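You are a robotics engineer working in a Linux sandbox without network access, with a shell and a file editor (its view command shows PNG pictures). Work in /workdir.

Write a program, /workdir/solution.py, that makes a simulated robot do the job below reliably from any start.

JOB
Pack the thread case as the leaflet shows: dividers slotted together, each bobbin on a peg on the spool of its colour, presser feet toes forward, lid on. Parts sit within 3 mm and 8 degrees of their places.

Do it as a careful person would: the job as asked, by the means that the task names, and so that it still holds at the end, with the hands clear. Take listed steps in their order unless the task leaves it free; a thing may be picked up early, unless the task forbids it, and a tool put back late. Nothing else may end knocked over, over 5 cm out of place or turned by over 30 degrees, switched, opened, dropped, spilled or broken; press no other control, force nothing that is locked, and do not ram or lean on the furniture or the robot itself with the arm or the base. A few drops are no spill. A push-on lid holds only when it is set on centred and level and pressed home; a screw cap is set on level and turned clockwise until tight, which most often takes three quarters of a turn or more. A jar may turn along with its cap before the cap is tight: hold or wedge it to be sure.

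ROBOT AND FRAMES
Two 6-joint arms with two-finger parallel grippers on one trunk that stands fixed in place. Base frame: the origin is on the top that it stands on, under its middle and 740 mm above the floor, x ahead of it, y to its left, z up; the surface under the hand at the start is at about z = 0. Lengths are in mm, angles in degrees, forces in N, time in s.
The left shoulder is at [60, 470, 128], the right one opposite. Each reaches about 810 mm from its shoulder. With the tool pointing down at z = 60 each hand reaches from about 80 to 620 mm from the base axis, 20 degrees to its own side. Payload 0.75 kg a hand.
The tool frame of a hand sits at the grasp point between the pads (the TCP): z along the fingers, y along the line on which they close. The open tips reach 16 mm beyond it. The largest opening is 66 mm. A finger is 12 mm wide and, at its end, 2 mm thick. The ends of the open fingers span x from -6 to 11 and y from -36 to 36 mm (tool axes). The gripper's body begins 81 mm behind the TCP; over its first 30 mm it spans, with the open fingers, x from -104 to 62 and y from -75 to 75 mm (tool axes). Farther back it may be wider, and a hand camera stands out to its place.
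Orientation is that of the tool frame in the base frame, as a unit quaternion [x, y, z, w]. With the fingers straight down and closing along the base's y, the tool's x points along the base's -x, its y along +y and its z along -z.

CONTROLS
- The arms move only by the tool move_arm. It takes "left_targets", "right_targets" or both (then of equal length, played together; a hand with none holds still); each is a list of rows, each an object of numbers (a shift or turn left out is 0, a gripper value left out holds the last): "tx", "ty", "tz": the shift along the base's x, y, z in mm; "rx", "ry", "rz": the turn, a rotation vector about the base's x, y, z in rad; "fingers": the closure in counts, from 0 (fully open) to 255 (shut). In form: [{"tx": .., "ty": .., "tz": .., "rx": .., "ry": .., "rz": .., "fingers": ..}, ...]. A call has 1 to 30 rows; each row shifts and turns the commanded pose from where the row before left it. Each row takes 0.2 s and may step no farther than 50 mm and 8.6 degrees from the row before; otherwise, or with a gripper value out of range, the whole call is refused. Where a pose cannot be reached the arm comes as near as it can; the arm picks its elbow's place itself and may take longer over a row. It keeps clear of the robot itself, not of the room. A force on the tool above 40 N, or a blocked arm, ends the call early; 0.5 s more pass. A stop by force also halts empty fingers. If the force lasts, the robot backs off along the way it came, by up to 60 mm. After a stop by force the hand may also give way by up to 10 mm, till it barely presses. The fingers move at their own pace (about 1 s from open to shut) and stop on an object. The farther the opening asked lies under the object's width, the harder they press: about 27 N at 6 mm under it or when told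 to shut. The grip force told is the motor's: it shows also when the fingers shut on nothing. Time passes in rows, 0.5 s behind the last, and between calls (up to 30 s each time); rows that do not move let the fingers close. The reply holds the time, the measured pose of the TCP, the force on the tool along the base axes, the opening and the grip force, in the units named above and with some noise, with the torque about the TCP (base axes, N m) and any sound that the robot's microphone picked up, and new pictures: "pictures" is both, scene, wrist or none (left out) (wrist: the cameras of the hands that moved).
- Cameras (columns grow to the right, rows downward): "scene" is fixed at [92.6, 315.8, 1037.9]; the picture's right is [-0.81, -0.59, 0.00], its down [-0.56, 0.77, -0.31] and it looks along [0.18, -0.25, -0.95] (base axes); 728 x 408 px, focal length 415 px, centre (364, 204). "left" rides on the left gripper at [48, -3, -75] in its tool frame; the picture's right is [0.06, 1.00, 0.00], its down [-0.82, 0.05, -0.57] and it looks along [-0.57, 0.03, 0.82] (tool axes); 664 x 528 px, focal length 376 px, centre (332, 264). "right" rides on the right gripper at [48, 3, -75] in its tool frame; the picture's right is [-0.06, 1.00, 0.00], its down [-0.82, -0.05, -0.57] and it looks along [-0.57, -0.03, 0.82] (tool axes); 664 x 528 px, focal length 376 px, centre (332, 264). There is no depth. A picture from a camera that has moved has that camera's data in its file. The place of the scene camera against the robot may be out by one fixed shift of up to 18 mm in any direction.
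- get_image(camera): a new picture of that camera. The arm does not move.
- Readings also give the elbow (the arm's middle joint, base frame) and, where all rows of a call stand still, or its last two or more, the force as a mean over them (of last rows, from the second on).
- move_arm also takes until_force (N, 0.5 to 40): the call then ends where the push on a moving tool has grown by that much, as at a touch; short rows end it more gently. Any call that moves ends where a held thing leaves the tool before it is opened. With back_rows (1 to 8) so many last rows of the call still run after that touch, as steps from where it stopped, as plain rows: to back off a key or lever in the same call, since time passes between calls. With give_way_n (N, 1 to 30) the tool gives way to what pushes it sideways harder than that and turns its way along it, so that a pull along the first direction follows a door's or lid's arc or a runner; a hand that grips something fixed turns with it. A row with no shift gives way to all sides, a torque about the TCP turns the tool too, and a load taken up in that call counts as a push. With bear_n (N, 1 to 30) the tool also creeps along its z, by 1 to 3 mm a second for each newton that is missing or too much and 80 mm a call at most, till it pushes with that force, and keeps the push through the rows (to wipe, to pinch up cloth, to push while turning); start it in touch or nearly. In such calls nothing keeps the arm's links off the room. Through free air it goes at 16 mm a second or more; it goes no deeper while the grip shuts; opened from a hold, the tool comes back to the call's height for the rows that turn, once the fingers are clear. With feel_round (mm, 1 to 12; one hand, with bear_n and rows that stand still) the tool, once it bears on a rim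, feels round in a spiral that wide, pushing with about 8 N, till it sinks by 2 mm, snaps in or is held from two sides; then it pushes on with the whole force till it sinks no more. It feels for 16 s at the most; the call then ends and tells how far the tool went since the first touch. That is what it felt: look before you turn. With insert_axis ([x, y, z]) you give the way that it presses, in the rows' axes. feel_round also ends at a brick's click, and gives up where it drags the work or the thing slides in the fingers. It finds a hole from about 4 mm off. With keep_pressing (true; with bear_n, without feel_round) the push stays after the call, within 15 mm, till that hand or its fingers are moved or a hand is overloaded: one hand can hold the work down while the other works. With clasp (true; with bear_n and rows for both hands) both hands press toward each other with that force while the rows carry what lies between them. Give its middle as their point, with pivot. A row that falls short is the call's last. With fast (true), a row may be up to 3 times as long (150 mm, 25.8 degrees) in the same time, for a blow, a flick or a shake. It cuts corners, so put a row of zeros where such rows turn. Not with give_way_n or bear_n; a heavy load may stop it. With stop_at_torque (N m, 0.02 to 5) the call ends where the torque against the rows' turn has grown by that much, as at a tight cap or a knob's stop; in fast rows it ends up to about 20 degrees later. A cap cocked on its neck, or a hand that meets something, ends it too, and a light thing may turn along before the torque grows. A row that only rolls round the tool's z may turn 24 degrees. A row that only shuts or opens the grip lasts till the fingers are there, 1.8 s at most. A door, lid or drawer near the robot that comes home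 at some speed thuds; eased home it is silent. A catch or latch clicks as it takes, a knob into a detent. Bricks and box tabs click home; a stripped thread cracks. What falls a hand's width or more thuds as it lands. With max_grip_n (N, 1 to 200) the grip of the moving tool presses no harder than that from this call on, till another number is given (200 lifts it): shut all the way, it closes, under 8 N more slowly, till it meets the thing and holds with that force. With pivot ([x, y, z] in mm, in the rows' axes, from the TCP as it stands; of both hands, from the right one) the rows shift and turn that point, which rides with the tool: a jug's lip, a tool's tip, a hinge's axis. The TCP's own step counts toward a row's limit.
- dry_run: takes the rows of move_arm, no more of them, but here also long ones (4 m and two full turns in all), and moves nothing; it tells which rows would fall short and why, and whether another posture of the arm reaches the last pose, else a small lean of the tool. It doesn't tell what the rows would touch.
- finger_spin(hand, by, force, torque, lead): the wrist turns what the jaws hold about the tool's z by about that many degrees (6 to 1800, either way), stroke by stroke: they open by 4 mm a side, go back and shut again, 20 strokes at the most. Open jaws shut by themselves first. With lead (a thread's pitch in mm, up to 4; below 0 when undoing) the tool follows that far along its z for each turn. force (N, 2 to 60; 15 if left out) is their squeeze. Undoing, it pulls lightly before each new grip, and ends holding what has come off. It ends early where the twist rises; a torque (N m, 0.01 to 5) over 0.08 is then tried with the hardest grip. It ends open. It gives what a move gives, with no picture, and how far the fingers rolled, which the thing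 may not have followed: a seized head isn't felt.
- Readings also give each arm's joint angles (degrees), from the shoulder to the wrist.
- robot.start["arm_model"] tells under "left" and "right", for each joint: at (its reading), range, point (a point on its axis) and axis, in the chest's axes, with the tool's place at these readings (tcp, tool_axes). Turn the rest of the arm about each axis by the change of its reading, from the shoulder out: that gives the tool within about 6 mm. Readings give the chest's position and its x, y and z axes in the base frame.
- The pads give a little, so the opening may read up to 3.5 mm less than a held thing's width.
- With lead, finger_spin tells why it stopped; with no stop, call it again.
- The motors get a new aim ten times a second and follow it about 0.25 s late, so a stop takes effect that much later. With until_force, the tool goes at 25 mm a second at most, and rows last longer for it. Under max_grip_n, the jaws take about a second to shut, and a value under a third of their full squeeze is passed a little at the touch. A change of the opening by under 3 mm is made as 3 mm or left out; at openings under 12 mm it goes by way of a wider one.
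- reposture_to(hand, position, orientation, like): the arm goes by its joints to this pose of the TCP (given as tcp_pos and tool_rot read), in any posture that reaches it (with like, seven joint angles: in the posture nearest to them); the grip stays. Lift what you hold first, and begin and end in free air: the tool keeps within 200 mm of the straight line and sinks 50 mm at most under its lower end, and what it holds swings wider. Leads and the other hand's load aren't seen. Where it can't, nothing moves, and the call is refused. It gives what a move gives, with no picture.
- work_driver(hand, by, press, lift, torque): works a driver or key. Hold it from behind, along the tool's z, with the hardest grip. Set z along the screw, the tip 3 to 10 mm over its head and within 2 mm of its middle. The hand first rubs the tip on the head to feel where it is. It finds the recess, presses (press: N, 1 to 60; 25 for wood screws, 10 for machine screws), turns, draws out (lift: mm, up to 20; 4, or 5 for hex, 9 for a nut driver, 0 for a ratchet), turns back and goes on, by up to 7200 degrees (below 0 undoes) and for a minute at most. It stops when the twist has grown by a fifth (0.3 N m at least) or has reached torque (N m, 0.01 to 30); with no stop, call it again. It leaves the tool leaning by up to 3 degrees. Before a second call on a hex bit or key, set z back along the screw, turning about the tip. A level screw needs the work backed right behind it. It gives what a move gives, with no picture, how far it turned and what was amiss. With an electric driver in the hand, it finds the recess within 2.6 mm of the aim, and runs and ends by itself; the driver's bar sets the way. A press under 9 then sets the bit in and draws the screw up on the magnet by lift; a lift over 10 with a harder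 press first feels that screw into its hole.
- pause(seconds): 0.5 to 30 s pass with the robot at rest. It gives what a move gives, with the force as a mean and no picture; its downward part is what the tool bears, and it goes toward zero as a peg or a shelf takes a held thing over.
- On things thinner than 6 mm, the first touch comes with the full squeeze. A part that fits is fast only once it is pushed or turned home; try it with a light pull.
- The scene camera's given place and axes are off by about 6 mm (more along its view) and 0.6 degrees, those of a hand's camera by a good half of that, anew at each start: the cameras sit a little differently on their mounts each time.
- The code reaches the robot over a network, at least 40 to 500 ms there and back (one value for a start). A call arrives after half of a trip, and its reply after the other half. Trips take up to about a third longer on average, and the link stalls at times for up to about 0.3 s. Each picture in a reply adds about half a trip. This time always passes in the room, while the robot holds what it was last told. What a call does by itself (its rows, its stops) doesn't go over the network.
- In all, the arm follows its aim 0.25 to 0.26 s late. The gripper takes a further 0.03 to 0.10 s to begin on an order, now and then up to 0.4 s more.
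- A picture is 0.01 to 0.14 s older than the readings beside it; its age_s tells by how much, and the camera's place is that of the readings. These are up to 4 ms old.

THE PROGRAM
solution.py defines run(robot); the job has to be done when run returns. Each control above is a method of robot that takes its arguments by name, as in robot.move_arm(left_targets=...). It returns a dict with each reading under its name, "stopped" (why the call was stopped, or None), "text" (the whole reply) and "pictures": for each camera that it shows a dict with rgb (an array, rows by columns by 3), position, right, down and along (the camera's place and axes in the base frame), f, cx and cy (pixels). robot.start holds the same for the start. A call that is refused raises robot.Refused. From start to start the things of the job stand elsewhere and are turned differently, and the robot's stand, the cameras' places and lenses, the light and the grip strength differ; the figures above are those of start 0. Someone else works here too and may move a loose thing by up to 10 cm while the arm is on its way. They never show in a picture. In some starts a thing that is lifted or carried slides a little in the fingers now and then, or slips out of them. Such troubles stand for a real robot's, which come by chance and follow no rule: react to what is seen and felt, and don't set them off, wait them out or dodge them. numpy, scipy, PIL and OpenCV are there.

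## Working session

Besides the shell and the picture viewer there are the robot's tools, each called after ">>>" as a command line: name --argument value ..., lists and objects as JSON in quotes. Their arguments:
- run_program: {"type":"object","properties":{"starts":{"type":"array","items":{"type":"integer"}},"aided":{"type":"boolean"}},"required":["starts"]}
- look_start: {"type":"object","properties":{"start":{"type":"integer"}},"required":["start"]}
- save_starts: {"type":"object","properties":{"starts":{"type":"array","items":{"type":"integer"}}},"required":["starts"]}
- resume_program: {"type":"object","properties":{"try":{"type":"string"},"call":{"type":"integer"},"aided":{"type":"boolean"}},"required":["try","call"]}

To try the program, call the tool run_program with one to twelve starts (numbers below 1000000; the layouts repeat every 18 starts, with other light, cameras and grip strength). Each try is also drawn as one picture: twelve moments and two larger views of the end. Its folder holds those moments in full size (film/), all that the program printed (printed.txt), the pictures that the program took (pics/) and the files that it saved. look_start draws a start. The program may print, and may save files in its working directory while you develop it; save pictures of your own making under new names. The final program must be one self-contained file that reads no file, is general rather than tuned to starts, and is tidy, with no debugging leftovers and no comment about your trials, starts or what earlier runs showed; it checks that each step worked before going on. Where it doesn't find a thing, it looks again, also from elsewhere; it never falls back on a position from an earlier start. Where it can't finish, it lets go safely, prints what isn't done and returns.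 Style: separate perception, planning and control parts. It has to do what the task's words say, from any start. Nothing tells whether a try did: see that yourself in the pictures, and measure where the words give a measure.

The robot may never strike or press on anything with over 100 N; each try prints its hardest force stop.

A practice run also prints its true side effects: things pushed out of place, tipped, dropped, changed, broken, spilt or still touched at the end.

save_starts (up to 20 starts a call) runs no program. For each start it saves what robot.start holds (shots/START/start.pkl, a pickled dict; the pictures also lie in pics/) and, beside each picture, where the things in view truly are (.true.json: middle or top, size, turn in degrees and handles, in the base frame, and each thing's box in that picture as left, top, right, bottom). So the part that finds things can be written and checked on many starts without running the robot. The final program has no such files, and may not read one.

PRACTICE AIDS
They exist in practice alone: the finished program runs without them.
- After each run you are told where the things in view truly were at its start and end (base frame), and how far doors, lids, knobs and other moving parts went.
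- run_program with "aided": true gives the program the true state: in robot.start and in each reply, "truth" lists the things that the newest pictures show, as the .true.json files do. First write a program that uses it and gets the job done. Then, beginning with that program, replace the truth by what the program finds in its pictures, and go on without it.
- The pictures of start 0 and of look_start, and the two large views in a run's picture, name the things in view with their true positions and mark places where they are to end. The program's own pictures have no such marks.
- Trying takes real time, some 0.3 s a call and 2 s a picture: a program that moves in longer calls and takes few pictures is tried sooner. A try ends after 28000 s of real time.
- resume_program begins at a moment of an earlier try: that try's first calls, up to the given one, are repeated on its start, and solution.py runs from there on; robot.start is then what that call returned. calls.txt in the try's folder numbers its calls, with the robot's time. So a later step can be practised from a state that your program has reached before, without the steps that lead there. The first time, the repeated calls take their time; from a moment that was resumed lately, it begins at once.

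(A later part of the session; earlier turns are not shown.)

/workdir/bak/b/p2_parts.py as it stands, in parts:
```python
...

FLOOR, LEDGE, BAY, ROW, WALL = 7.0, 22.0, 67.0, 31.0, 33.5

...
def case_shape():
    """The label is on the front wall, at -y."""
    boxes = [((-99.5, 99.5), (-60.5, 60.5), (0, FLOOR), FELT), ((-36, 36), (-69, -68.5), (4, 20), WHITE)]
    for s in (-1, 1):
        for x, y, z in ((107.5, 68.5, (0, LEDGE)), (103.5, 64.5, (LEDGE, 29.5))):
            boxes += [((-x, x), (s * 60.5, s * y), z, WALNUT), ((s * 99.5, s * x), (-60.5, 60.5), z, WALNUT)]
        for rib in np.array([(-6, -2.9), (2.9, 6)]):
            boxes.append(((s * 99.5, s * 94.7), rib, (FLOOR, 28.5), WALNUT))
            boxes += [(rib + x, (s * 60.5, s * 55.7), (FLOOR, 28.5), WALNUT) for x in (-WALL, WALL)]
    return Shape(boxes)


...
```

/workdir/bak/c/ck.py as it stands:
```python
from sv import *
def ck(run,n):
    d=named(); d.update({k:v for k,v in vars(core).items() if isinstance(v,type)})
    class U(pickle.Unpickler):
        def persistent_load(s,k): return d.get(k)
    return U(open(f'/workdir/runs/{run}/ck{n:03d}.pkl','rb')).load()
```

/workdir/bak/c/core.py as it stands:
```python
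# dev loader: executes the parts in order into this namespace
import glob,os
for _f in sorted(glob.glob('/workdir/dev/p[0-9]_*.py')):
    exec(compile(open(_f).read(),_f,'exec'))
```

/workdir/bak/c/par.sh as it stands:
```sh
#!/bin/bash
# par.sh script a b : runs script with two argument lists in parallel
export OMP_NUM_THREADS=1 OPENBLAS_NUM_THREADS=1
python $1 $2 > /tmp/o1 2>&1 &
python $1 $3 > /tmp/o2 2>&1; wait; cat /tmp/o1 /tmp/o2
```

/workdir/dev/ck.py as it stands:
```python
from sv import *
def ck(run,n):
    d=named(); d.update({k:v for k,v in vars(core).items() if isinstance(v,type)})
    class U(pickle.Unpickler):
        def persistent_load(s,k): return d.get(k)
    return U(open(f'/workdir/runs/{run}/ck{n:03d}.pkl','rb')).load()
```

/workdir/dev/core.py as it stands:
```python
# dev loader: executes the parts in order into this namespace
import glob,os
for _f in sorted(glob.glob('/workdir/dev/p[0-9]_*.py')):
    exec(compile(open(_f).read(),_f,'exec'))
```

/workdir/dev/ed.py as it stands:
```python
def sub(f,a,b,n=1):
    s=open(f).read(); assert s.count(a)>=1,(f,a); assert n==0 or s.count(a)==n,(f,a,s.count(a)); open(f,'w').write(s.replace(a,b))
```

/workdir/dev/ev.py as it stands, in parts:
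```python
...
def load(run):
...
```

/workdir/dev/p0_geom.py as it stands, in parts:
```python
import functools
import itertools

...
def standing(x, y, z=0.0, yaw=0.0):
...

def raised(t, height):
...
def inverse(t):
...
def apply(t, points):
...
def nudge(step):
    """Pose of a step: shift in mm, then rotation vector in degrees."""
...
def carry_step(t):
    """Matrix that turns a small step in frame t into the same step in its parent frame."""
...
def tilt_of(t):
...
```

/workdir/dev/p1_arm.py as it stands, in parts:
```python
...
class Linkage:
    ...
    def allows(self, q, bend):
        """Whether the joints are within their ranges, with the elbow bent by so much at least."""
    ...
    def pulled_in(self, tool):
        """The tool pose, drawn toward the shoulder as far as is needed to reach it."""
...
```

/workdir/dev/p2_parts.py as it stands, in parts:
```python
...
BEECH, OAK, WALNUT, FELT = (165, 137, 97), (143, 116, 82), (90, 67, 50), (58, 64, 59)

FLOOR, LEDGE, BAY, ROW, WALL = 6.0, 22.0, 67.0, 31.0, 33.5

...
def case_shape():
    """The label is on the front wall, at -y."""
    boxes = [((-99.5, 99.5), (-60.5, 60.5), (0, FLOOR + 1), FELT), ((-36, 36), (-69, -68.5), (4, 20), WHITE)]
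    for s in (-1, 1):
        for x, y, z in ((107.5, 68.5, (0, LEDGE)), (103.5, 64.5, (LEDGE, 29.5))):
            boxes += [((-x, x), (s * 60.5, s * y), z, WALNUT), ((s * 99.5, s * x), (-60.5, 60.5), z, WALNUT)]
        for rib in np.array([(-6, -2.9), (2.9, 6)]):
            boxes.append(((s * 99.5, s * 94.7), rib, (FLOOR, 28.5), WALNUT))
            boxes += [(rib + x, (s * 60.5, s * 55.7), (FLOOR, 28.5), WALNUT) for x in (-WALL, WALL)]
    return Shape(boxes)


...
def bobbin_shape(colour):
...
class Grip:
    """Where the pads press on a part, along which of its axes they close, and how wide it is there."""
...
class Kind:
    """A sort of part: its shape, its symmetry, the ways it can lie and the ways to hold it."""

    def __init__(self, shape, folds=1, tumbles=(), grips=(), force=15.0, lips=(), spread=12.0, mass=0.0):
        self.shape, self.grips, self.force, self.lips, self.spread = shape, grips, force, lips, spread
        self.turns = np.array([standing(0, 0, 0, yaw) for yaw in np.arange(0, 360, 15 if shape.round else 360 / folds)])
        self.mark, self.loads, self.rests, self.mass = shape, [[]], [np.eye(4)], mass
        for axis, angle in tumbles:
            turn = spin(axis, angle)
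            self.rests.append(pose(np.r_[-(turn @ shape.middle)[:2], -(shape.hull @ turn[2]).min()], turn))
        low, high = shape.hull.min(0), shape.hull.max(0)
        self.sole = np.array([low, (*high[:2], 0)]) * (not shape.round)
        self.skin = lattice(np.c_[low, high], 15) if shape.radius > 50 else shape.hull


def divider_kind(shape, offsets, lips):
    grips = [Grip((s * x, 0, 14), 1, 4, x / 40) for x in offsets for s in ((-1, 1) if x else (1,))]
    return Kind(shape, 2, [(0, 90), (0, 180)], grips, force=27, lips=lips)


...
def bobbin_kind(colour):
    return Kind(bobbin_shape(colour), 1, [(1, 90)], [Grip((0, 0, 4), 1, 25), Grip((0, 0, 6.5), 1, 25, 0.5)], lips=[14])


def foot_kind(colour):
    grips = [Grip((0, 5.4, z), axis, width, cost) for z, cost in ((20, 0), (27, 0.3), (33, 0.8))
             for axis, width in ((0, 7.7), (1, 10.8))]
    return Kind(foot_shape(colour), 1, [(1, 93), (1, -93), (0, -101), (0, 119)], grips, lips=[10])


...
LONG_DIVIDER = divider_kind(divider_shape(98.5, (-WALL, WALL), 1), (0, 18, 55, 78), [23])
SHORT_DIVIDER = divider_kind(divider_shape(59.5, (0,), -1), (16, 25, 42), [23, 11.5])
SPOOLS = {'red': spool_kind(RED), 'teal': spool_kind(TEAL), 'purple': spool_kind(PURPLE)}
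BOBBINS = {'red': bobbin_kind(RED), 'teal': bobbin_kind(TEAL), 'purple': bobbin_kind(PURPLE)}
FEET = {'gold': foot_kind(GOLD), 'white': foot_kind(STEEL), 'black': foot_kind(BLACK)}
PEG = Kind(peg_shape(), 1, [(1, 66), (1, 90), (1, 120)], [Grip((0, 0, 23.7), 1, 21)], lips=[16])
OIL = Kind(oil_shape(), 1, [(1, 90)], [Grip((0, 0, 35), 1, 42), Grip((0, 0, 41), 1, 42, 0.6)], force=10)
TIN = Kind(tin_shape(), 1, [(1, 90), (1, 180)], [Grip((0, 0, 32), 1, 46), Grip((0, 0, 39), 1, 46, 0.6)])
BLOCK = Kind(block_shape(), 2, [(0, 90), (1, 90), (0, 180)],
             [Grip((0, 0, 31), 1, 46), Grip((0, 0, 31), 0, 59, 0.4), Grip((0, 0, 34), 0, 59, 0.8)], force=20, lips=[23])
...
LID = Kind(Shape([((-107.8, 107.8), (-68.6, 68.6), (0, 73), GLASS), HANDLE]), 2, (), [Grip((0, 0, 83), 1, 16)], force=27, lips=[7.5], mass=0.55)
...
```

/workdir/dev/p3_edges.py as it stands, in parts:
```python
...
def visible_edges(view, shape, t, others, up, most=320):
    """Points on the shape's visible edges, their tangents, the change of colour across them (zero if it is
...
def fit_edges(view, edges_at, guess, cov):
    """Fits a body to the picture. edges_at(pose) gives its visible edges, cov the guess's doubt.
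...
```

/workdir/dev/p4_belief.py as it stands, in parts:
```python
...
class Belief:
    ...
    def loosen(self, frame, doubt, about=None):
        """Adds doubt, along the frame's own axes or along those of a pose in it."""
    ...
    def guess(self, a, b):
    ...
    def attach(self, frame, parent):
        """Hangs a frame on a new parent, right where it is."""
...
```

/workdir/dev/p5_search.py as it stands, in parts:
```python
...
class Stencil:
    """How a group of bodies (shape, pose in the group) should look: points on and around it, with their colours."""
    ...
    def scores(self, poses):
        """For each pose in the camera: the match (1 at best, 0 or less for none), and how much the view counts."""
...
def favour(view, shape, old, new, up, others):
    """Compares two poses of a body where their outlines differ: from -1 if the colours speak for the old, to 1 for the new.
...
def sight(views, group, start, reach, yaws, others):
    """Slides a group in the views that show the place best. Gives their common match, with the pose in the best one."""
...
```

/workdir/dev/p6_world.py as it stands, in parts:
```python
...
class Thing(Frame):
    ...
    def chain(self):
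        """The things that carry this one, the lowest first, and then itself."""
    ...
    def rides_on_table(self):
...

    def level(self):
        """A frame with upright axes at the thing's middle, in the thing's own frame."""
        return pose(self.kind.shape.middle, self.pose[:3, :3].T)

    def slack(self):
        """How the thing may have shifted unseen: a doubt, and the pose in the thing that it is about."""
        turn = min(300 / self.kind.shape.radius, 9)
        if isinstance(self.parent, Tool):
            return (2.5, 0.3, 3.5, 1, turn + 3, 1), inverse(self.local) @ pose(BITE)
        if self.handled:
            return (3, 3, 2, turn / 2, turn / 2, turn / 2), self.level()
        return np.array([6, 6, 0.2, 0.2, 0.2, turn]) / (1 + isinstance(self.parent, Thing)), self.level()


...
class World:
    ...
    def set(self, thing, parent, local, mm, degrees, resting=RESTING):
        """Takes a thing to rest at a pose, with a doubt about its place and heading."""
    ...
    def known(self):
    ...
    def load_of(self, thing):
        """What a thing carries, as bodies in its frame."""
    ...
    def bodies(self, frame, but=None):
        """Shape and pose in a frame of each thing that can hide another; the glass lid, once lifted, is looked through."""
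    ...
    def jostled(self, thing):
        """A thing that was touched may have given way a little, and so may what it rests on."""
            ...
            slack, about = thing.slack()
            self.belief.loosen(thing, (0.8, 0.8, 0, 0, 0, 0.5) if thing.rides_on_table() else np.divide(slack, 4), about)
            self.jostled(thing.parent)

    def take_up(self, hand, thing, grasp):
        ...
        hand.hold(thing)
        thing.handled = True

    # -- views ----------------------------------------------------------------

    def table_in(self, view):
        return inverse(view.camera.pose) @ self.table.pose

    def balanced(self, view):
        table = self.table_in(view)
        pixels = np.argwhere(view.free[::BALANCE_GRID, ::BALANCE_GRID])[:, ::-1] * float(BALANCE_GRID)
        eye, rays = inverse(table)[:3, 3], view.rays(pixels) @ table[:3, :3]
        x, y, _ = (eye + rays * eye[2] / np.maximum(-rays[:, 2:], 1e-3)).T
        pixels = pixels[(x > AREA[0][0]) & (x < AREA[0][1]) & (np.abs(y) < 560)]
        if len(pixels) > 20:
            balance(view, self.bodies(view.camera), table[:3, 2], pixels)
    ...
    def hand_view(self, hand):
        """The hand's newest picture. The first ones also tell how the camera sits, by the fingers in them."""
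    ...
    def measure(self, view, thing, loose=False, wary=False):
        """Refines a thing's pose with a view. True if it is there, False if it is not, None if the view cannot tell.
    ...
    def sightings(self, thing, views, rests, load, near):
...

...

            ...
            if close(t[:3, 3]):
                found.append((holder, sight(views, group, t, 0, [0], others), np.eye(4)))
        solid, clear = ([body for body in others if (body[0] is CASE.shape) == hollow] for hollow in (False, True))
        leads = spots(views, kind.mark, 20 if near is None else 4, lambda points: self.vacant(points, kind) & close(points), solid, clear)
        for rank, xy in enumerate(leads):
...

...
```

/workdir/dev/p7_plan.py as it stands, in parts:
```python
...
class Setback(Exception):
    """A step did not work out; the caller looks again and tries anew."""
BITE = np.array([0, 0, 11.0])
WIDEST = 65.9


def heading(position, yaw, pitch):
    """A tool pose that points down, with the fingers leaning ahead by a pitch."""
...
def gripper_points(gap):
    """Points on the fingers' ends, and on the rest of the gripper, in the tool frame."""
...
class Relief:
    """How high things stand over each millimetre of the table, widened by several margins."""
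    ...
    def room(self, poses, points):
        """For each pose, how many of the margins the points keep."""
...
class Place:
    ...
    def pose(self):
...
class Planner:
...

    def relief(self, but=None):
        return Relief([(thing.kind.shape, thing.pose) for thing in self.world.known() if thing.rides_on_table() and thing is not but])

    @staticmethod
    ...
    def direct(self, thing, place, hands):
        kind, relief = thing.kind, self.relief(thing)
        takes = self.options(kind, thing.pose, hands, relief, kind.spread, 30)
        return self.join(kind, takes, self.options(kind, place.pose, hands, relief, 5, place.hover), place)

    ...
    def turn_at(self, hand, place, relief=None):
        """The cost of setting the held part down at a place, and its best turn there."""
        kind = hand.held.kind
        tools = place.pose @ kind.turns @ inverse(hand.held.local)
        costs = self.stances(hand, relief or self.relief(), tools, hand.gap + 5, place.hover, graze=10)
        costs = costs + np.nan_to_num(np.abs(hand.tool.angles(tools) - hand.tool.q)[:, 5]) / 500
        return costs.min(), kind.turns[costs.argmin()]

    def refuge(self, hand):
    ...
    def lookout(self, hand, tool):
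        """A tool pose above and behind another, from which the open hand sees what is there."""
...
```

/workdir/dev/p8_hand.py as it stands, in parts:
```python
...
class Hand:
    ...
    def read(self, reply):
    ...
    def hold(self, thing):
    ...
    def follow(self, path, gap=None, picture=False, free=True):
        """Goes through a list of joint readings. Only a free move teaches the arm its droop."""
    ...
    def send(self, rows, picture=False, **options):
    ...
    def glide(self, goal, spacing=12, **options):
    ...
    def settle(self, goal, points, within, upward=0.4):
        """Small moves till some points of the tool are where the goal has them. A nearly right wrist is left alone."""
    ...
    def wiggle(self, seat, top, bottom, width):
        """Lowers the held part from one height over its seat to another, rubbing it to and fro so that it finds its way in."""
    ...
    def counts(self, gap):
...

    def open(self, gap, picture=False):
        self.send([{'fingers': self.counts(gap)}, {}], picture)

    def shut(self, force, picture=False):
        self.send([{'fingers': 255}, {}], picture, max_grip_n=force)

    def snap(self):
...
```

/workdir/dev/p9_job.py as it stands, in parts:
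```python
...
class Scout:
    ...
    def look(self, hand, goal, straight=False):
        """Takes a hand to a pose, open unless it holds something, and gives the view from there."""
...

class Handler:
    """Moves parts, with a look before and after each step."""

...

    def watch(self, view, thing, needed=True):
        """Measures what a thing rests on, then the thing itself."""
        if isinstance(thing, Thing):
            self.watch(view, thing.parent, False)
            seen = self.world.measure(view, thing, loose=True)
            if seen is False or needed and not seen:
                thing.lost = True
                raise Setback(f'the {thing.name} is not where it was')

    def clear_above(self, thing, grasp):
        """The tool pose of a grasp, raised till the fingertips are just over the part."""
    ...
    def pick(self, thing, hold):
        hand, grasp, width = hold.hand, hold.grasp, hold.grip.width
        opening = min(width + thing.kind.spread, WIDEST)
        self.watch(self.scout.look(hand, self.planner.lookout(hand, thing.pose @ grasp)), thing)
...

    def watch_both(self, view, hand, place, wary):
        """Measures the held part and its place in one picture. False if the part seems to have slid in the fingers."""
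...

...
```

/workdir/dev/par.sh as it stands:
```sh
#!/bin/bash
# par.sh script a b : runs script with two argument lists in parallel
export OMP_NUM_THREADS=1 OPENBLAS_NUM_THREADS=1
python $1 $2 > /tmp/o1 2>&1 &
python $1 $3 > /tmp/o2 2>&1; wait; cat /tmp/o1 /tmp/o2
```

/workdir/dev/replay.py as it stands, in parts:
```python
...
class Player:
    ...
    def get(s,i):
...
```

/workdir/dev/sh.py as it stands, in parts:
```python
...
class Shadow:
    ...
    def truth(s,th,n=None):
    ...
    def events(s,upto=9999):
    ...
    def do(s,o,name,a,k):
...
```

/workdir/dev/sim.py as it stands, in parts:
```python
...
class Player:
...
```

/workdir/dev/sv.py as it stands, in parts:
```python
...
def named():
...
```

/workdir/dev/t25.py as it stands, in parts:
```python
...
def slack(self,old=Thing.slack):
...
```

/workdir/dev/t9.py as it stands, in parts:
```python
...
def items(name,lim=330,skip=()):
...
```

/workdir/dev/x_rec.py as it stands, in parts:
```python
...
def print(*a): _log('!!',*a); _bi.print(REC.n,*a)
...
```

View /workdir/v/a.png

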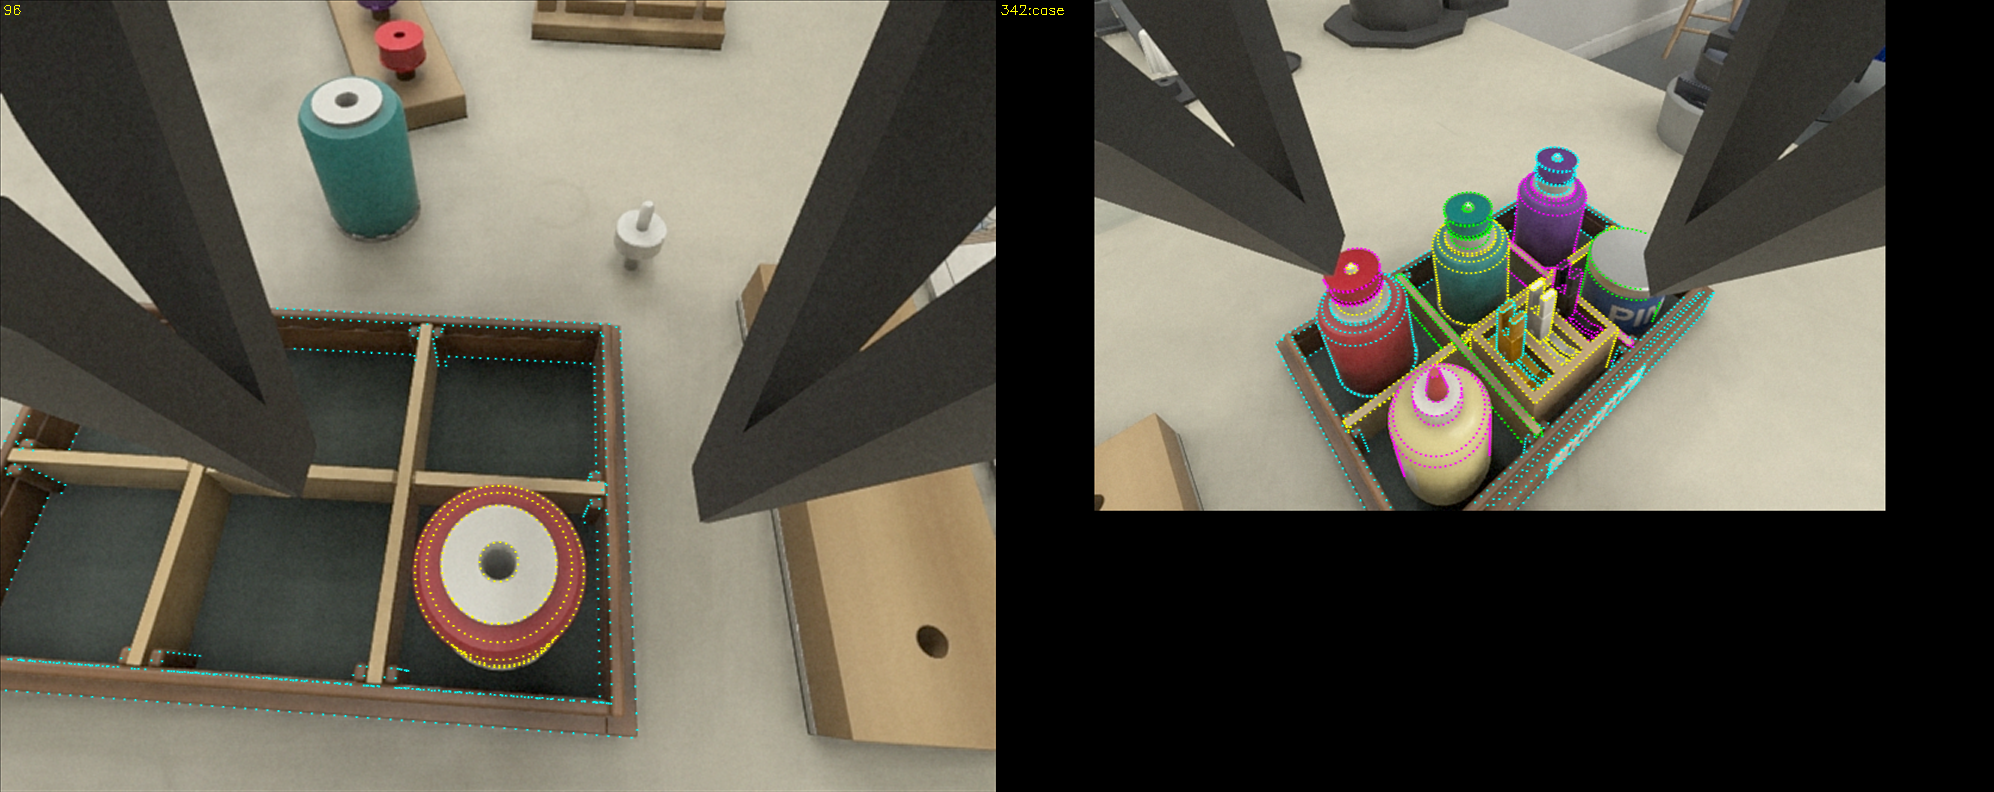

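```bash
cd /workdir/dev
cat > t26.py <<'E'
# snapshots of the job before each look at a held part / after each release
from sh import *
os.makedirs('/workdir/snap',exist_ok=True)
def dump(S,tag):
    d=named(); d.update({k:v for k,v in vars(core).items() if isinstance(v,type) and v.__module__==Kind.__module__}); ids={id(v):k for k,v in d.items()}
    class P(pickle.Pickler):
        def persistent_id(s,o): return ids.get(id(o))
    S.W.found=None
    with open(f'/workdir/snap/{tag}_{S.run}_{S.n:03d}.pkl','wb') as f: P(f).dump(S.J)
if __name__=='__main__':
  for run in sys.argv[1].split(','):
    S=Shadow(run); J=S.J; put=None
    for o,name,a,k in S.events():
        if name=='set': put=a[0]
        if name=='watch_both': t=S.truth(a[1].held); J.info=(a[1],a[2],t and t['tilt']); dump(S,'held')
        if name=='watch' and a[1] is put: J.info=(next(h for h in J.hands if h.camera is a[0].camera),put); dump(S,'after'); put=None
        S.do(o,name,a,k)
E
time ./par.sh t26.py 019_start41,019_start43 019_start45,019_start47; ls ../snap | wc -l; du -sh ../snap; sed -n 1,140p p5_search.py
```

```text
280
421M	../snap


# ============================================================================
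# Perception: finding a shape by its colours
# ============================================================================

PLAIN = tone_of(TABLE)
AREA = (-40, 740), (-620, 640)
BALANCE_GRID = 12
SPOKES = np.array([(0, 0, 0), (0.7, 0, 0), (-0.7, 0, 0), (0, 0.7, 0), (0, -0.7, 0)])


def likeness(seen, expected):
    """Near 1 where a log colour can be the expected surface in some light, near 0 where it cannot."""
    off, tint = seen - expected, expected - expected.mean(-1, keepdims=True)
    light, rich = off.mean(-1), np.linalg.norm(tint, axis=-1)
    along = (off * tint).sum(-1) / (rich + 1e-6)
    across = np.maximum((off ** 2).sum(-1) - 3 * light ** 2 - along ** 2, 0)
    dim = np.maximum(PLAIN.mean() - expected.mean(-1), 0)
    misfit = ((light / (0.25 + 0.15 * dim + 0.15 * rich)) ** 2 + (along / (0.04 + 0.05 * dim + 0.3 * rich)) ** 2
              + across / (0.03 + 0.05 * dim + 0.12 * rich) ** 2)
    return 1 / (1 + misfit / 4) ** 2


def balance(view, bodies, up, pixels):
    """Takes out exposure, colour cast and uneven light, going by the most common difference from the model."""
    _, normal, colour = cast_all(bodies, view.rays(pixels))
    off = tone_of(view.read(view.rgb, pixels)) - shaded(colour, normal, up)
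    trust, cast = (colour.mean(1) / 150) ** 2, np.zeros(3)
    for width in (0.4, 0.3, 0.2, 0.15, 0.12, 0.1):
        weight = trust * np.exp(-((off - cast) ** 2).sum(1) / (2 * width ** 2))
        cast = weight @ off / (weight.sum() + 1)
    off -= cast
    weight = ~normal.any(1) * np.exp(-(off.mean(1) / 0.25) ** 2 - (off.std(1) / 0.04) ** 2)
    field = np.zeros((*view.free[::BALANCE_GRID, ::BALANCE_GRID].shape, 4), np.float32)
    field[tuple((pixels[:, ::-1] / BALANCE_GRID).astype(int).T)] = weight[:, None] * np.c_[off, np.ones(len(off))]
    field = cv2.GaussianBlur(field, (0, 0), 3.5)
    field = cv2.resize(field[..., :3] / (field[..., 3:] + 0.05), view.free.shape[::-1])
    view.rgb = view.rgb * np.exp(-1.09 * (cast + field)).astype(np.float32)


class Stencil:
    """How a group of bodies (shape, pose in the group) should look: points on and around it, with their colours."""

    def __init__(self, view, group, t, up, others=(), count=350):
        bodies = [(shape, t @ local) for shape, local in group]
        corners = view.project(np.vstack([apply(at, shape.hull) for shape, at in bodies]))
        low, high = np.clip(corners.min(0), -200, 900), np.clip(corners.max(0), -200, 900)
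        step = max(np.sqrt(np.prod(high - low) / count), 0.9)
        grid = np.stack(np.meshgrid(*(np.arange(a - 3 * step, b + 3 * step, step) for a, b in zip(low, high))), -1)
        rays = view.rays(grid.reshape(-1, 2))
        depth, normal, colour = cast_all(bodies, rays)
        away, nearest = ndimage.distance_transform_edt(np.isinf(depth).reshape(grid.shape[:2]), return_indices=True)
        away, nearest = away.ravel(), np.ravel_multi_index(np.maximum(nearest, 0), grid.shape[:2]).ravel()
        behind, facing, backdrop = cast_all(others, rays)
        keep = ((away == 0) | ((away * step > 1.3) & (away < 3))) & (behind > depth[nearest] - 1)
        self.view, self.inside = view, away[keep] == 0
        self.points = apply(inverse(t), rays[keep] * depth[nearest[keep], None])
        self.tones = shaded(colour, normal, up)[nearest[keep]]
        self.backdrop = shaded(backdrop, facing, up)[keep]
        _, which, counts = np.unique(colour[nearest[keep]].sum(1), return_inverse=True, return_counts=True)
        self.contrast = 1 - likeness(self.tones, self.backdrop)
        self.weight = (0.1 + self.contrast) / np.sqrt(counts[which] + 10)
        self.size = step * np.sqrt((away == 0).sum())
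        self.open = self.inside.sum() / max((away == 0).sum(), 1)
        self.near = np.linalg.norm(t[:3, 3]) < 300
        self.pale = 1 - self.contrast[self.inside].sum() / max(self.inside.sum(), 1)
        index, n = np.where(keep, np.cumsum(keep) - 1, -1).reshape(grid.shape[:2]), 1 + (step < 1.5)
        pairs = np.c_[[index[n:].ravel(), index[:-n].ravel()], [index[:, n:].ravel(), index[:, :-n].ravel()]]
        self.pairs = pairs[:, pairs.min(0) >= 0]
        self.breaks = np.linalg.norm(np.subtract(*normal[keep][self.pairs]), axis=1) > 0.7

    def figure(self, tones, shown):
        """How much more the light changes between neighbouring points across an edge than between others."""
        light, both = tones.mean(2), shown[:, self.pairs[0]] & shown[:, self.pairs[1]]
        change = (light[:, self.pairs[0]] - light[:, self.pairs[1]]) ** 2
        change /= change + 0.07 ** 2
        across, along = ((change * which).sum(1) / (which.sum(1) + 3) for which in (both & self.breaks, both & ~self.breaks))
        return across - along

    def shadow(self, tones, shown):
        """How much the gripper's shadow dims the surroundings."""
        dimming = (tones - self.backdrop).mean(2)
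        trust = likeness(tones - np.clip(dimming, -0.5, 0)[..., None], self.backdrop) * np.exp(2 * (self.backdrop - PLAIN).mean(1))
        trust *= shown & ~self.inside
        return np.clip((trust * dimming).sum(1) / (trust.sum(1) + 3), -0.6, 0)

    def scores(self, poses):
        """For each pose in the camera: the match (1 at best, 0 or less for none), and how much the view counts."""
        if self.inside.sum() < 4:
            return np.zeros((2, len(poses)))
        seen = self.points @ poses[:, :3, :3].transpose(0, 2, 1) + poses[:, None, :3, 3]
        tones, shown = self.view.tones(seen), self.view.shows(seen)
        if self.near:
            tones = tones - self.shadow(tones, shown)[:, None, None]
        alike, plain = likeness(tones, self.tones), likeness(tones, self.backdrop)
        inner, outer = shown * self.weight * self.inside, shown * self.weight * ~self.inside
        match = (inner * (alike - np.maximum(plain, 0.15))).sum(1) / (inner @ np.minimum(self.contrast, 0.85) + 1e-3)
        spill = (outer * np.maximum(alike - plain, 0)).sum(1) / (outer @ self.contrast + 1e-3)
        share = self.open * (shown & self.inside).sum(1) / self.inside.sum()
        match -= 1.2 * spill
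        if self.pale > 0.35:
            match = 0.5 * match + self.figure(tones, shown)
        return np.array([match, share ** 2 * min(self.size, 40)])


def favour(view, shape, old, new, up, others):
    """Compares two poses of a body where their outlines differ: from -1 if the colours speak for the old, to 1 for the new.

    Gives None if they look the same.
    """
    corners = view.project(np.vstack([apply(t, shape.hull) for t in (old, new)]))
    low, high = np.maximum(corners.min(0), 0), np.minimum(corners.max(0), view.free.shape[::-1])
    step = max(np.sqrt(abs(np.prod(high - low)) / 20000), 1.2)
    grid = np.stack(np.meshgrid(*(np.arange(a, max(a, b) + step, step) for a, b in zip(low, high))), -1)
    rays = view.rays(grid.reshape(-1, 2))
    casts = [cast_all([(shape, t)], rays) for t in (old, new)]
    masks = [np.isfinite(depth).reshape(grid.shape[:2]) for depth, _, _ in casts]
    votes = []
    for (depth, normal, colour), own, other, sign in zip(casts, masks, masks[::-1], (-1, 1)):
        only = (own & ~ndimage.binary_dilation(other)).ravel() & view.shows(100 * rays)
        if only.any():
            behind, facing, backdrop = cast_all(others, rays[only])
            tones = view.tones(rays[only])
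            vote = likeness(tones, shaded(colour, normal, up)[only]) - np.maximum(likeness(tones, shaded(backdrop, facing, up)), 0.25)
            votes += list(sign * vote[behind > depth[only] - 1])
    return np.mean(votes) if len(votes) >= 12 else None


def uncovered(view, bodies):
    """The free part of a view in which none of the bodies (shape, pose in the camera) shows."""
    covered = np.zeros_like(view.free)
    for shape, t in bodies:
        for solid in shape.solids:
            seen = apply(t, solid)
            if (seen[:, 2] > 20).sum() > 2:
                cv2.fillConvexPoly(covered, cv2.convexHull(view.project(seen[seen[:, 2] > 20]).astype(np.int32)), 1)
    return view.free * (1 - cv2.dilate(covered, np.ones((9, 9), np.uint8)))


real	6m6.191s
user	10m51.029s
sys	0m13.373s
```

```bash
cd /workdir/dev && cat > snap.py <<'E'
from sh import *
_P={}
def snaps(tag,runs):
    d=named(); d.update({k:v for k,v in vars(core).items() if isinstance(v,type)})
    class U(pickle.Unpickler):
        def persistent_load(s,k): return d.get(k)
    for run in runs.split(','):
        p=Player(run)
        for f in sorted(glob.glob(f'/workdir/snap/{tag}_{run}_*.pkl')):
            n=int(f[-7:-4]); yield run[-2:]+':%d'%n,U(open(f,'rb')).load()
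E
cat > t27.py <<'E'
from snap import *
rng=np.random.default_rng(1); R=[]
for tag,J in snaps('held',sys.argv[1]):
    hand,place,tt=J.info; W=J.world; th=hand.held; v=W.hand_view(hand)
    shape,up,others=th.kind.shape,W.table_in(v)[:3,2],W.bodies(v.camera,th)
    ref,cov=W.belief.guess(v.camera,th); slack,about=th.slack(); sp=carry_step(about)*slack
    def fitted(start,wider=0): return fit_edges(v,lambda t:visible_edges(v,shape,t,others,up),start,2*cov+wider)
    def col(t): return Stencil(v,[(shape,np.eye(4))],t,up,others,900).scores(t[None])[0,0]
    f0=fitted(ref)
    if f0 is None: print(tag,'no fit'); continue
    ref=f0.pose; big=slack[4]
    for k in range(3):
        d=np.zeros(6) if k==0 else np.array([rng.normal()*1.5,0,rng.normal()*1.5,0,rng.choice((-1,1))*rng.uniform(.7,3)*big,0]) if k==1 else np.array([rng.normal()*2.5,0,rng.uniform(2,7),0,rng.normal()*big/4,0])
        g=ref@about@nudge(-d)@inverse(about); fit=fitted(g)
        if fit is None: continue
        err=lambda t:np.linalg.norm(apply(t-ref,np.vstack([th.kind.sole,shape.middle])),axis=1).max()
        C=[]
        for pv,dz in ((0,0),(-1.2,0),(1.2,0),(-2.4,0),(2.4,0),(0,5)):
            for w in (1,.5):
                wide=fitted(g@about@nudge(np.array([0,0,dz,0,pv*big,0.]))@inverse(about),w*w*sp@sp.T)
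                if wide: C.append((pv,dz,w,wide.match,wide.count,col(wide.pose),favour(v,shape,fit.pose,wide.pose,up,others) or 0,err(wide.pose),np.linalg.norm(apply(wide.pose-fit.pose,np.vstack([th.kind.sole,shape.middle])),axis=1).max()))
        R.append(dict(tag=tag,name=th.name,k=k,tilt=(tt,tilt_of(th.pose)),fit=(fit.match,fit.count,col(fit.pose),err(fit.pose)),C=np.array(C)))
pickle.dump(R,open('/workdir/snap/t27_%s.res'%sys.argv[1][-2:],'wb'))
E
time ./par.sh t27.py 019_start41,019_start43 019_start45,019_start47
```

```text
Still running in the background as job /tmp/bash_jobs.1000/5c42945e39e0 (pid 3997).
```

```bash
cd /workdir/dev && cat > t28.py <<'E'
import pickle,glob,sys,numpy as np
for d in sorted(glob.glob('/workdir/runs/0*')):
    L=[]
    for name in sorted(glob.glob(d+'/rec*.pkl')):
        f=open(name,'rb')
        try:
            while 1: r=pickle.load(f)[2]; r.pop('pictures'); L.append(r)
        except EOFError: pass
    if not L or not any(r.get('truth') for r in L): continue
    last={}; out=[]
    for n,r in enumerate(L):
        T=r.get('truth') or []
        for t in T:
            if t['name'] in('bobbin peg','short divider'): continue
            c=np.array(t['centre']); k=t['name']
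            if k in last:
                m,o=last[k]; dist=lambda i,p:min(np.linalg.norm(L[i][s+'_tcp_pos']-p) for s in('left','right'))
                if np.linalg.norm(c-o)>6 and min(dist(i,o) for i in range(m,n+1) if 'left_tcp_pos' in L[i])>40 and sum(x['name']==k for x in T)==1 and ('spool' in k or 'case' in k or 'foot' in k or 'oil' in k or 'tin' in k or 'bobbin' in k or 'lid' in k or 'div' in k): out.append((k,m,n,(c-o).tolist(),round(dist(m,o)),round(dist(n,o))))
            last[k]=(n,c)
    print(d[-11:],len(L),out[:4])
E
python t28.py
```

```text
011_start18 23 []
011_start19 24 []
011_start21 23 []
011_start23 23 []
011_start28 24 []
011_start29 22 []
011_start30 22 []
011_start31 22 []
012_start36 219 []
012_start37 218 []
014_start36 191 [('red spool', 23, 24, [79.0, -20.0, 0.0], 412, 198), ('long divider', 120, 121, [-1.0, 4.0, 7.0], 47, 73), ('long divider', 122, 123, [0.0, 0.0, -7.0], 58, 43)]
014_start37 229 [('long divider', 165, 166, [0.0, 1.0, 6.0], 46, 56)]
015_start37 55 []
015_start38 43 []
015_start40 158 []
015_start42 288 []
016_start43 156 []
016_start45 71 []
016_start47 150 []
016_start51 98 []
017_start43 131 []
017_start45 158 []
017_start47 101 []
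017_start51 207 []
018_start41 27 []
018_start43 28 []
018_start45 26 []
018_start47 25 []
019_start41 403 []
019_start43 389 [('teal spool', 97, 98, [73.0, -41.0, 0.0], 93, 53)]
019_start45 413 []
019_start47 394 [('purple spool', 170, 171, [-1.0, -1.0, 30.0], 45, 74), ('purple spool', 171, 172, [0.0, 0.0, -30.0], 44, 92)]
```

```bash
cd /workdir/dev && ./lg 019_start47 160 174; python - <<'E'
from ev import *
from replay import Player
p=Player('019_start47')
for n in range(166,175):
    r=p.L[n][2]; print(n,r['right_tcp_pos'],r['right_finger_gap'],r['left_tcp_pos'],r['left_finger_gap'],[(t['name'][:9],t['centre']) for t in r.get('truth') or [] if t['name'] in('purple spool','purple bobbin')])
E
```

```text
162 settle 2 [.8 -.4 -.5]
164 g miss [-.5 -.6 -2.2] F [.6 -.5 -6.5]
164 picked gap 19.8 [.9 .5 1.2 .1 -.1 0]
165 m peg .33 01 w32 [-1.7 -.8 1.0 .1 .6 0]
165 m case .35 .54 w9 [.2 -.7 -.4 0 0 .1]
165 m purple spool .28 .37 w34 [.6 .2 .6 .2 -.1 0]
165 true-est [-.7 .5 .7]
166 m peg .36 04 w32 [.1 0 .1 0 -.1 0]
166 m case .32 .51 w8 [0 .1 -.4 .1 0 .1]
166 m purple spool .27 .52 w26 [.5 .1 .7 .1 -.2 0]
166 true-est [-.4 1.0 .6]
167 settle 0 [-.2 -.2 .9] [-.2 -.2 .9]
168 g miss [-.6 -.8 .4] F [1.5 .6 3.8]
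169 g miss [-.4 -.2 2.4] F [.9 1.4 4.1]
172 m case .44 .55 w15 [.6 .1 .4 0 -.1 0]
172 m purple spool .31 .56 w22 [-.2 -.9 -.1 0 .1 0]
172 m peg .42 .47 w40 [.1 -.3 0 0 0 0]
172 put off [-.1 -.3 0 0 0]
172 PICK red bobbin left cost .8 [208.0 142.3 24.3] grip [0 0 4.0] 1 lean 15 to peg
166 [299.9, -103.6, 106.0] 19.8 [248.6, 556.3, 277.3] 65.6 [('purple sp', [306.0, -103.0, 35.0]), ('purple bo', [185.0, 198.0, 30.0])]
167 [301.4, -103.3, 101.4] 19.8 [248.6, 556.3, 277.3] 65.6 [('purple sp', [306.0, -103.0, 35.0]), ('purple bo', [185.0, 198.0, 30.0])]
168 [301.2, -103.7, 89.9] 19.8 [248.6, 556.3, 277.3] 65.6 [('purple sp', [306.0, -103.0, 35.0]), ('purple bo', [185.0, 198.0, 30.0])]
169 [301.4, -103.1, 80.4] 19.8 [248.6, 556.3, 277.3] 65.6 [('purple sp', [306.0, -103.0, 35.0]), ('purple bo', [185.0, 198.0, 30.0])]
170 [300.8, -102.7, 79.1] 25.9 [248.5, 556.3, 277.3] 65.6 [('purple sp', [307.0, -103.0, 35.0]), ('purple bo', [185.0, 198.0, 30.0])]
171 [300.0, -103.6, 108.9] 25.6 [248.5, 556.3, 277.3] 65.6 [('purple sp', [306.0, -104.0, 65.0]), ('purple bo', [185.0, 198.0, 30.0])]
172 [300.7, -103.2, 156.7] 65.6 [248.5, 556.3, 277.3] 65.6 [('purple sp', [306.0, -104.0, 35.0]), ('purple bo', [185.0, 198.0, 30.0])]
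173 [251.4, -553.6, 279.9] 65.6 [248.5, 556.3, 277.3] 65.6 [('purple sp', [306.0, -104.0, 35.0]), ('purple bo', [185.0, 198.0, 30.0])]
174 [251.1, -553.5, 279.9] 65.6 [231.3, 158.3, 133.3] 65.6 [('purple sp', [306.0, -104.0, 35.0]), ('purple bo', [185.0, 198.0, 30.0])]
```

```bash
cd /workdir/dev && python - <<'E'
from ed import *
sub('p0_geom.py','import functools\n','import contextlib\nimport functools\n')
# ---- parts
sub('p2_parts.py','FLOOR, LEDGE, BAY, ROW, WALL = 6.0,','FLOOR, LEDGE, BAY, ROW, WALL = 7.0,')
sub('p2_parts.py','(0, FLOOR + 1), FELT','(0, FLOOR), FELT')
sub('p2_parts.py','''    """A sort of part: its shape, its symmetry, the ways it can lie and the ways to hold it."""

    def __init__(self, shape, folds=1, tumbles=(), grips=(), force=15.0, lips=(), spread=12.0, mass=0.0):
        self.shape, self.grips, self.force, self.lips, self.spread = shape, grips, force, lips, spread
''','''    """A sort of part: its shape, its symmetry, the ways it can lie and the ways to hold it.

    Its lips are the heights over its seat at which it may catch. It is captive if the seat holds it on all sides.
    """

    def __init__(self, shape, folds=1, tumbles=(), grips=(), force=15.0, lips=(), captive=False, mass=0.0):
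        self.shape, self.grips, self.force, self.lips, self.captive = shape, grips, force, lips, captive
''')
sub('p2_parts.py','grips, force=27, lips=lips)','grips, force=27, lips=lips, captive=True)')
sub('p2_parts.py','''    return Kind(bobbin_shape(colour), 1, [(1, 90)], [Grip((0, 0, 4), 1, 25), Grip((0, 0, 6.5), 1, 25, 0.5)], lips=[14])''',
'''    grips = [Grip((0, 0, 4), 1, 25), Grip((0, 0, 6.5), 1, 25, 0.5)]
    return Kind(bobbin_shape(colour), 1, [(1, 90)], grips, force=20, lips=[14], captive=True)''')
sub('p2_parts.py','(0, 119)], grips, lips=[10])','(0, 119)], grips, force=25, lips=[10], captive=True)')
sub('p2_parts.py','1, 21)], lips=[16])','1, 21)], force=20, lips=[16], captive=True)')
sub('p7_plan.py','WIDEST = 65.9\n','WIDEST, SPREAD = 65.9, 12.0\n')
sub('p7_plan.py','kind.spread','SPREAD',0)
sub('p7_plan.py','''        """The cost of setting the held part down at a place, and its best turn there."""
        kind = hand.held.kind
        tools = place.pose @ kind.turns @ inverse(hand.held.local)
''','''        """The cost of setting the held part down at a place, and its best turn there. A laden part keeps its heading."""
        turns = hand.held.kind.turns[:1 if self.world.load_of(hand.held) else None]
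        tools = place.pose @ turns @ inverse(hand.held.local)
''')
sub('p7_plan.py','''        return costs.min(), kind.turns[costs.argmin()]
''','''        return costs.min(), turns[costs.argmin()]

    def opening(self, hand):
        """How wide the fingers can open to let go without touching the neighbours."""
        relief, tool = self.relief(*hand.held.place.parent.chain()[1:]), hand.tool.pose[None]
        gaps = np.clip(hand.gap + np.array([14, 11, 8.5, 6]), 13, WIDEST)
        return next((gap for gap in gaps if relief.room(tool, gripper_points(round(gap))[0])[0] > 1), gaps[-1])
''')
sub('p7_plan.py','''    def relief(self, but=None):
        return Relief([(thing.kind.shape, thing.pose) for thing in self.world.known() if thing.rides_on_table() and thing is not but])
''','''    def relief(self, *but):
        return Relief([(thing.kind.shape, thing.pose) for thing in self.world.known() if thing.rides_on_table() and thing not in but])
''')
# ---- world
sub('p6_world.py','''        if self.handled:
            return (3, 3, 2, turn / 2, turn / 2, turn / 2), self.level()
        return np.array([6, 6, 0.2, 0.2, 0.2, turn]) / (1 + isinstance(self.parent, Thing)), self.level()
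''','''        if self.seated() and self.kind is LID:
            return (3, 3, 2, 1.5, 1.5, 1.5), self.level()
        tightness = 12 if self.seated() and self.kind.captive else 2 if isinstance(self.parent, Thing) else 1
        return np.array([6, 6, 0.2, 0.2, 0.2, turn]) / tightness, self.level()
''')
sub('p6_world.py','''    def level(self):''','''    def seated(self):
        """Whether the thing stands in its place, more or less."""
        return bool(self.place) and self.parent is self.place.parent and tilt_of(self.local) < 10 \\
            and np.linalg.norm((self.local - self.place.local)[:3, 3]) < (4 if self.kind.captive else 12)

    def ideal(self):
        """The pose that the thing would have if it and all that carries it were exactly in place."""
        return self.place.parent.ideal() @ self.place.local if self.place else self.pose

    def level(self):''')
sub('p6_world.py','''            self.belief.loosen(thing, (0.8, 0.8, 0, 0, 0, 0.5) if thing.rides_on_table() else np.divide(slack, 4), about)
''','''            self.belief.loosen(thing, np.divide(slack, 8 if thing.parent is self.table else 4), about)
''')
sub('p6_world.py','''        thing.handled = True

''','''        thing.handled = True

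    def set_down(self, thing, parent, seat):
        """A held part comes to rest near a seat, as far off it as it is now and the seat allows."""
        play = 0.5 if thing.kind.captive and parent is not self.table else 4
        off = apply(inverse(parent.pose) @ thing.pose - seat, thing.kind.sole).mean(0)
        self.set(thing, parent, standing(*np.clip(off[:2], -play, play)) @ seat, min(play, 1), min(2 * play, 2), (0.35, 0.2, 0.2))

    def square_up(self, thing):
        """Of the frames that a symmetric part can be given, takes the one that lines up with its place."""
        if not self.load_of(thing):
            self.belief.turn(thing, max(thing.kind.turns, key=lambda turn: np.trace(inverse(thing.place.local) @ thing.local @ turn)))

''')
sub('p6_world.py','''                found.append((holder, sight(views, group, t, 0, [0], others), np.eye(4)))
''','''                found.append((holder, sight(views, group, t, 0, [0], others), np.eye(4)))
                found[-1][1].score += 0.12 * (thing.seated() and holder is thing.parent)
''')
# ---- hand
sub('p8_hand.py','''    def open(self, gap, picture=False):
        self.send([{'fingers': self.counts(gap)}, {}], picture)

    def shut(self, force, picture=False):
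        self.send([{'fingers': 255}, {}], picture, max_grip_n=force)
''','''    def open(self, gap):
        """Stops pressing, so that the fingers do not spring off what they hold, and opens them."""
        self.hold(None)
        self.follow([self.tool.q], free=False)
        self.send([{'fingers': self.counts(gap)}, {}])

    def shut(self, force):
        self.send([{'fingers': 255}, {}], max_grip_n=force)
''')
s=open('p9_job.py').read()
a=s.index('class Handler:'); b=s.index('    def watch_both(')
descent='''class Descent:
    """The last stretch of a held part's way, down into its seat."""

    PECKS = ((0, 0), (0, 0), (1.1, 0), (-1.1, 0), (0, -1.1), (0, 1.1))
    WIGGLES = (1.8, 2.6)

    def __init__(self, hand, place, turn):
        self.hand, self.thing, self.kind, self.place, self.turn = hand, hand.held, hand.held.kind, place, turn

    @property
    def seat(self):
        return self.place.pose @ self.turn

    def goal(self, height, aside=(0, 0)):
        """The tool pose that has the part at a height over its seat."""
        return pose((*aside, height)) @ self.seat @ inverse(self.thing.local)

    def off(self):
        """Where the part's sole is against the seat."""
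        return apply(self.thing.pose - self.seat, self.kind.sole).mean(0)

    def aim(self):
        """Where to set the part down: if what carries it is a little off, on the side that makes up for that."""
        if self.place is not self.thing.place:
            return np.zeros(2)
        return np.clip((self.thing.ideal() - self.seat)[:2, 3], -1.5, 1.5)

    def miss(self):
        return self.off()[:2] - self.aim()

    def passes(self, lip, aside, width):
        """Takes the part past a lip, wiggling by a width if it catches. A divider gives way unfelt, so it always enters that way."""
        if self.kind not in (LONG_DIVIDER, SHORT_DIVIDER) or lip < self.place.depth:
            self.hand.glide(self.goal(lip - 7, aside), 4, free=False)
        if width and self.off()[2] > lip - 4:
            self.hand.wiggle(self.seat, lip - 3, lip - 7, width)
        return self.off()[2] < lip - 4

    def enter(self):
        """Lines the part up and lets it down past all lips. A small one that catches is lifted and tried a little aside."""
        small = self.kind.shape.radius < 35
        for peck, width in [(peck, 0) for peck in self.PECKS] if small else [((0, 0), width) for width in self.WIGGLES]:
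            aside = self.seat[:2, :2] @ peck
            self.hand.glide(self.goal(self.place.depth + 4, aside))
            self.hand.settle(self.goal(self.place.depth + 4, aside), apply(self.thing.local, self.kind.sole), 1.0)
            if all(self.passes(lip, aside, width) for lip in self.place.lips):
                return True
        return False

    def touch_down(self):
        """Sets the part down, again and again till the readings have it on the spot. The lid is pressed home."""
        guided = self.kind.shape.radius > 50 and self.place.lips
        lead = np.zeros(2)
        for within in 0.15 * np.arange(8) + (3 if guided or self.place is not self.thing.place else 1.2 if self.kind.captive else 0.7):
            self.hand.glide(self.goal(-2.5, self.aim() + lead), 5, free=False)
            if self.kind is LID and guided:
                self.hand.glide(self.goal(-20), 3, free=False)
                self.hand.glide(self.goal(-3), 5, free=False)
            if self.off()[2] > min([6, *np.multiply(self.place.lips, 0.4)]):
                return False
            if np.linalg.norm(self.miss()) < within:
                return True
            lead = np.clip(lead - 0.4 * self.miss(), -1.2, 1.2)
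            self.hand.glide(self.goal(3.5, self.aim() + lead), free=False)
        return False


'''
s=s[:a]+descent+s[a:]
a=s.index('    def watch_both('); b=s.index('# ============================================================================\n# The job')
s=s[:a]+'''    def watch_place(self, view, place):
        """Measures what a place is on. Seated dividers, with their sharp edges, tell best where the case is."""
        self.watch(view, place.parent, False)
        for landmark in self.world.known():
            if landmark.seated() and landmark.kind in (LONG_DIVIDER, SHORT_DIVIDER):
                self.world.belief.loosen(landmark, (0.15, 0.15, 0, 0, 0, 0.08))
                self.world.measure(view, landmark)

    def watch_both(self, view, hand, place, wary):
        """Measures the held part and its place in one picture. False if the part seems to have slid in the fingers."""
        firm = self.world.measure(view, hand.held, loose=wary, wary=True) is not False
        self.watch_place(view, place)
        return firm

    def approach(self, hand, place):
        """Brings the held part close over its place, in the turn that suits the hand."""
        thing = hand.held
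        for wary in (True, False):
            cost, turn = self.planner.turn_at(hand, place)
            if not np.isfinite(cost):
                break
            descent = Descent(hand, place, turn)
            if all(self.watch_both(self.scout.look(hand, descent.goal(height), straight), hand, place, wary)
                   for height, straight in ((place.hover, False), (place.depth + 9, True))):
                return descent
            aside = hand.linkage.pulled_in(descent.goal(place.hover + 35) @ pose((0, 30, 0)))
            if not wary or not self.world.measure(self.scout.look(hand, aside), thing, loose=True):
                break
        raise Setback(f'the {thing.name} does not sit in the fingers as it should')

    def lower(self, descent, wary):
        """Lets the held part down into its seat, and makes sure by feel and by sight that it is there."""
        hand, thing, place = descent.hand, descent.thing, descent.place
        entered = descent.enter()
        for within in (1.0, 1.3, 1.8) if place is thing.place and not thing.kind.captive and thing.kind is not LID else (4,):
            home = entered and descent.touch_down()
            self.world.jostled(thing)
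            if place.lips:
                self.world.jostled(place.parent)
            if not home:
                break
            hand.snap()
            if not self.watch_both(self.world.hand_view(hand), hand, place, wary) and wary:
                break
            if np.linalg.norm(descent.miss()) < within:
                return
        hand.glide(raised(hand.tool.pose, place.depth + 8 - descent.off()[2]), free=False)
        raise Setback(f'the {thing.name} does not go home')

    def put(self, hand, place, wary=True):
        thing = hand.held
        descent = self.approach(hand, place)
        self.lower(descent, wary)
        grasp, opening = inverse(thing.local), self.planner.opening(hand)
        self.world.set_down(thing, place.parent, place.local @ descent.turn)
        hand.open(opening)
        hand.glide(raised(hand.tool.pose, (self.clear_above(thing, grasp) - hand.tool.pose)[2, 3]), 8)
        view = self.scout.look(hand, self.planner.lookout(hand, thing.pose @ grasp))
        self.watch_place(view, place)
        self.check(view, thing)

    def recover(self):
        """After a setback: notes a part that has left the fingers, and gets each hand into free air."""
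        for hand in self.world.hands:
            if hand in self.scout.parked:
                continue
            thing = hand.held
            with contextlib.suppress(Setback):
                if thing:
                    hand.shut(thing.kind.force)
                elif hand.gap < WIDEST - 1:
                    hand.open(max(hand.gap + 4, 13))
            if thing and hand.gap < max(0.8, min(grip.width for grip in thing.kind.grips) - 4.5):
                hand.hold(None)
                self.world.belief.attach(thing, self.world.table)
                thing.lost = True
            if hand.tool.pose[2, 3] < 130:
                with contextlib.suppress(Setback):
                    hand.glide(hand.linkage.pulled_in(raised(hand.tool.pose, 35)), free=False)


'''+s[b:]
open('p9_job.py','w').write(s)
sub('p9_job.py','''    def watch(self, view, thing, needed=True):
        """Measures what a thing rests on, then the thing itself."""
        if isinstance(thing, Thing):
            self.watch(view, thing.parent, False)
            seen = self.world.measure(view, thing, loose=True)
            if seen is False or needed and not seen:
                thing.lost = True
                raise Setback(f'the {thing.name} is not where it was')
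''','''    def check(self, view, thing, needed=True):
        seen = self.world.measure(view, thing, loose=True)
        if seen is False or needed and not seen:
            thing.lost = True
            raise Setback(f'the {thing.name} is not where it was')

    def watch(self, view, thing, needed=True):
        """Measures what a thing rests on, then the thing itself."""
        if isinstance(thing, Thing):
            self.watch(view, thing.parent, False)
            self.check(view, thing, needed)
''')
sub('p9_job.py','thing.kind.spread','SPREAD')
E
python - <<'E'
import sys; sys.path.insert(0,'/workdir/dev')
from core import *
for n in 'PEG OIL TIN BLOCK LID LONG_DIVIDER SHORT_DIVIDER'.split(): print(n,globals()[n].shape.radius)
print(FEET['gold'].shape.radius,SPOOLS['red'].shape.radius,BOBBINS['red'].shape.radius)
E
cat /tmp/bash_jobs.1000/5c42945e39e0/stdout
```

```text
PEG 19.177069640588993
OIL 44.2
TIN 32.24686031228467
BLOCK 41.955333391596355
LID 136.79591550919932
LONG_DIVIDER 99.24842568020915
SHORT_DIVIDER 60.730964095755965
26.872764353512302 36.34019812824361 13.656500283747665
```

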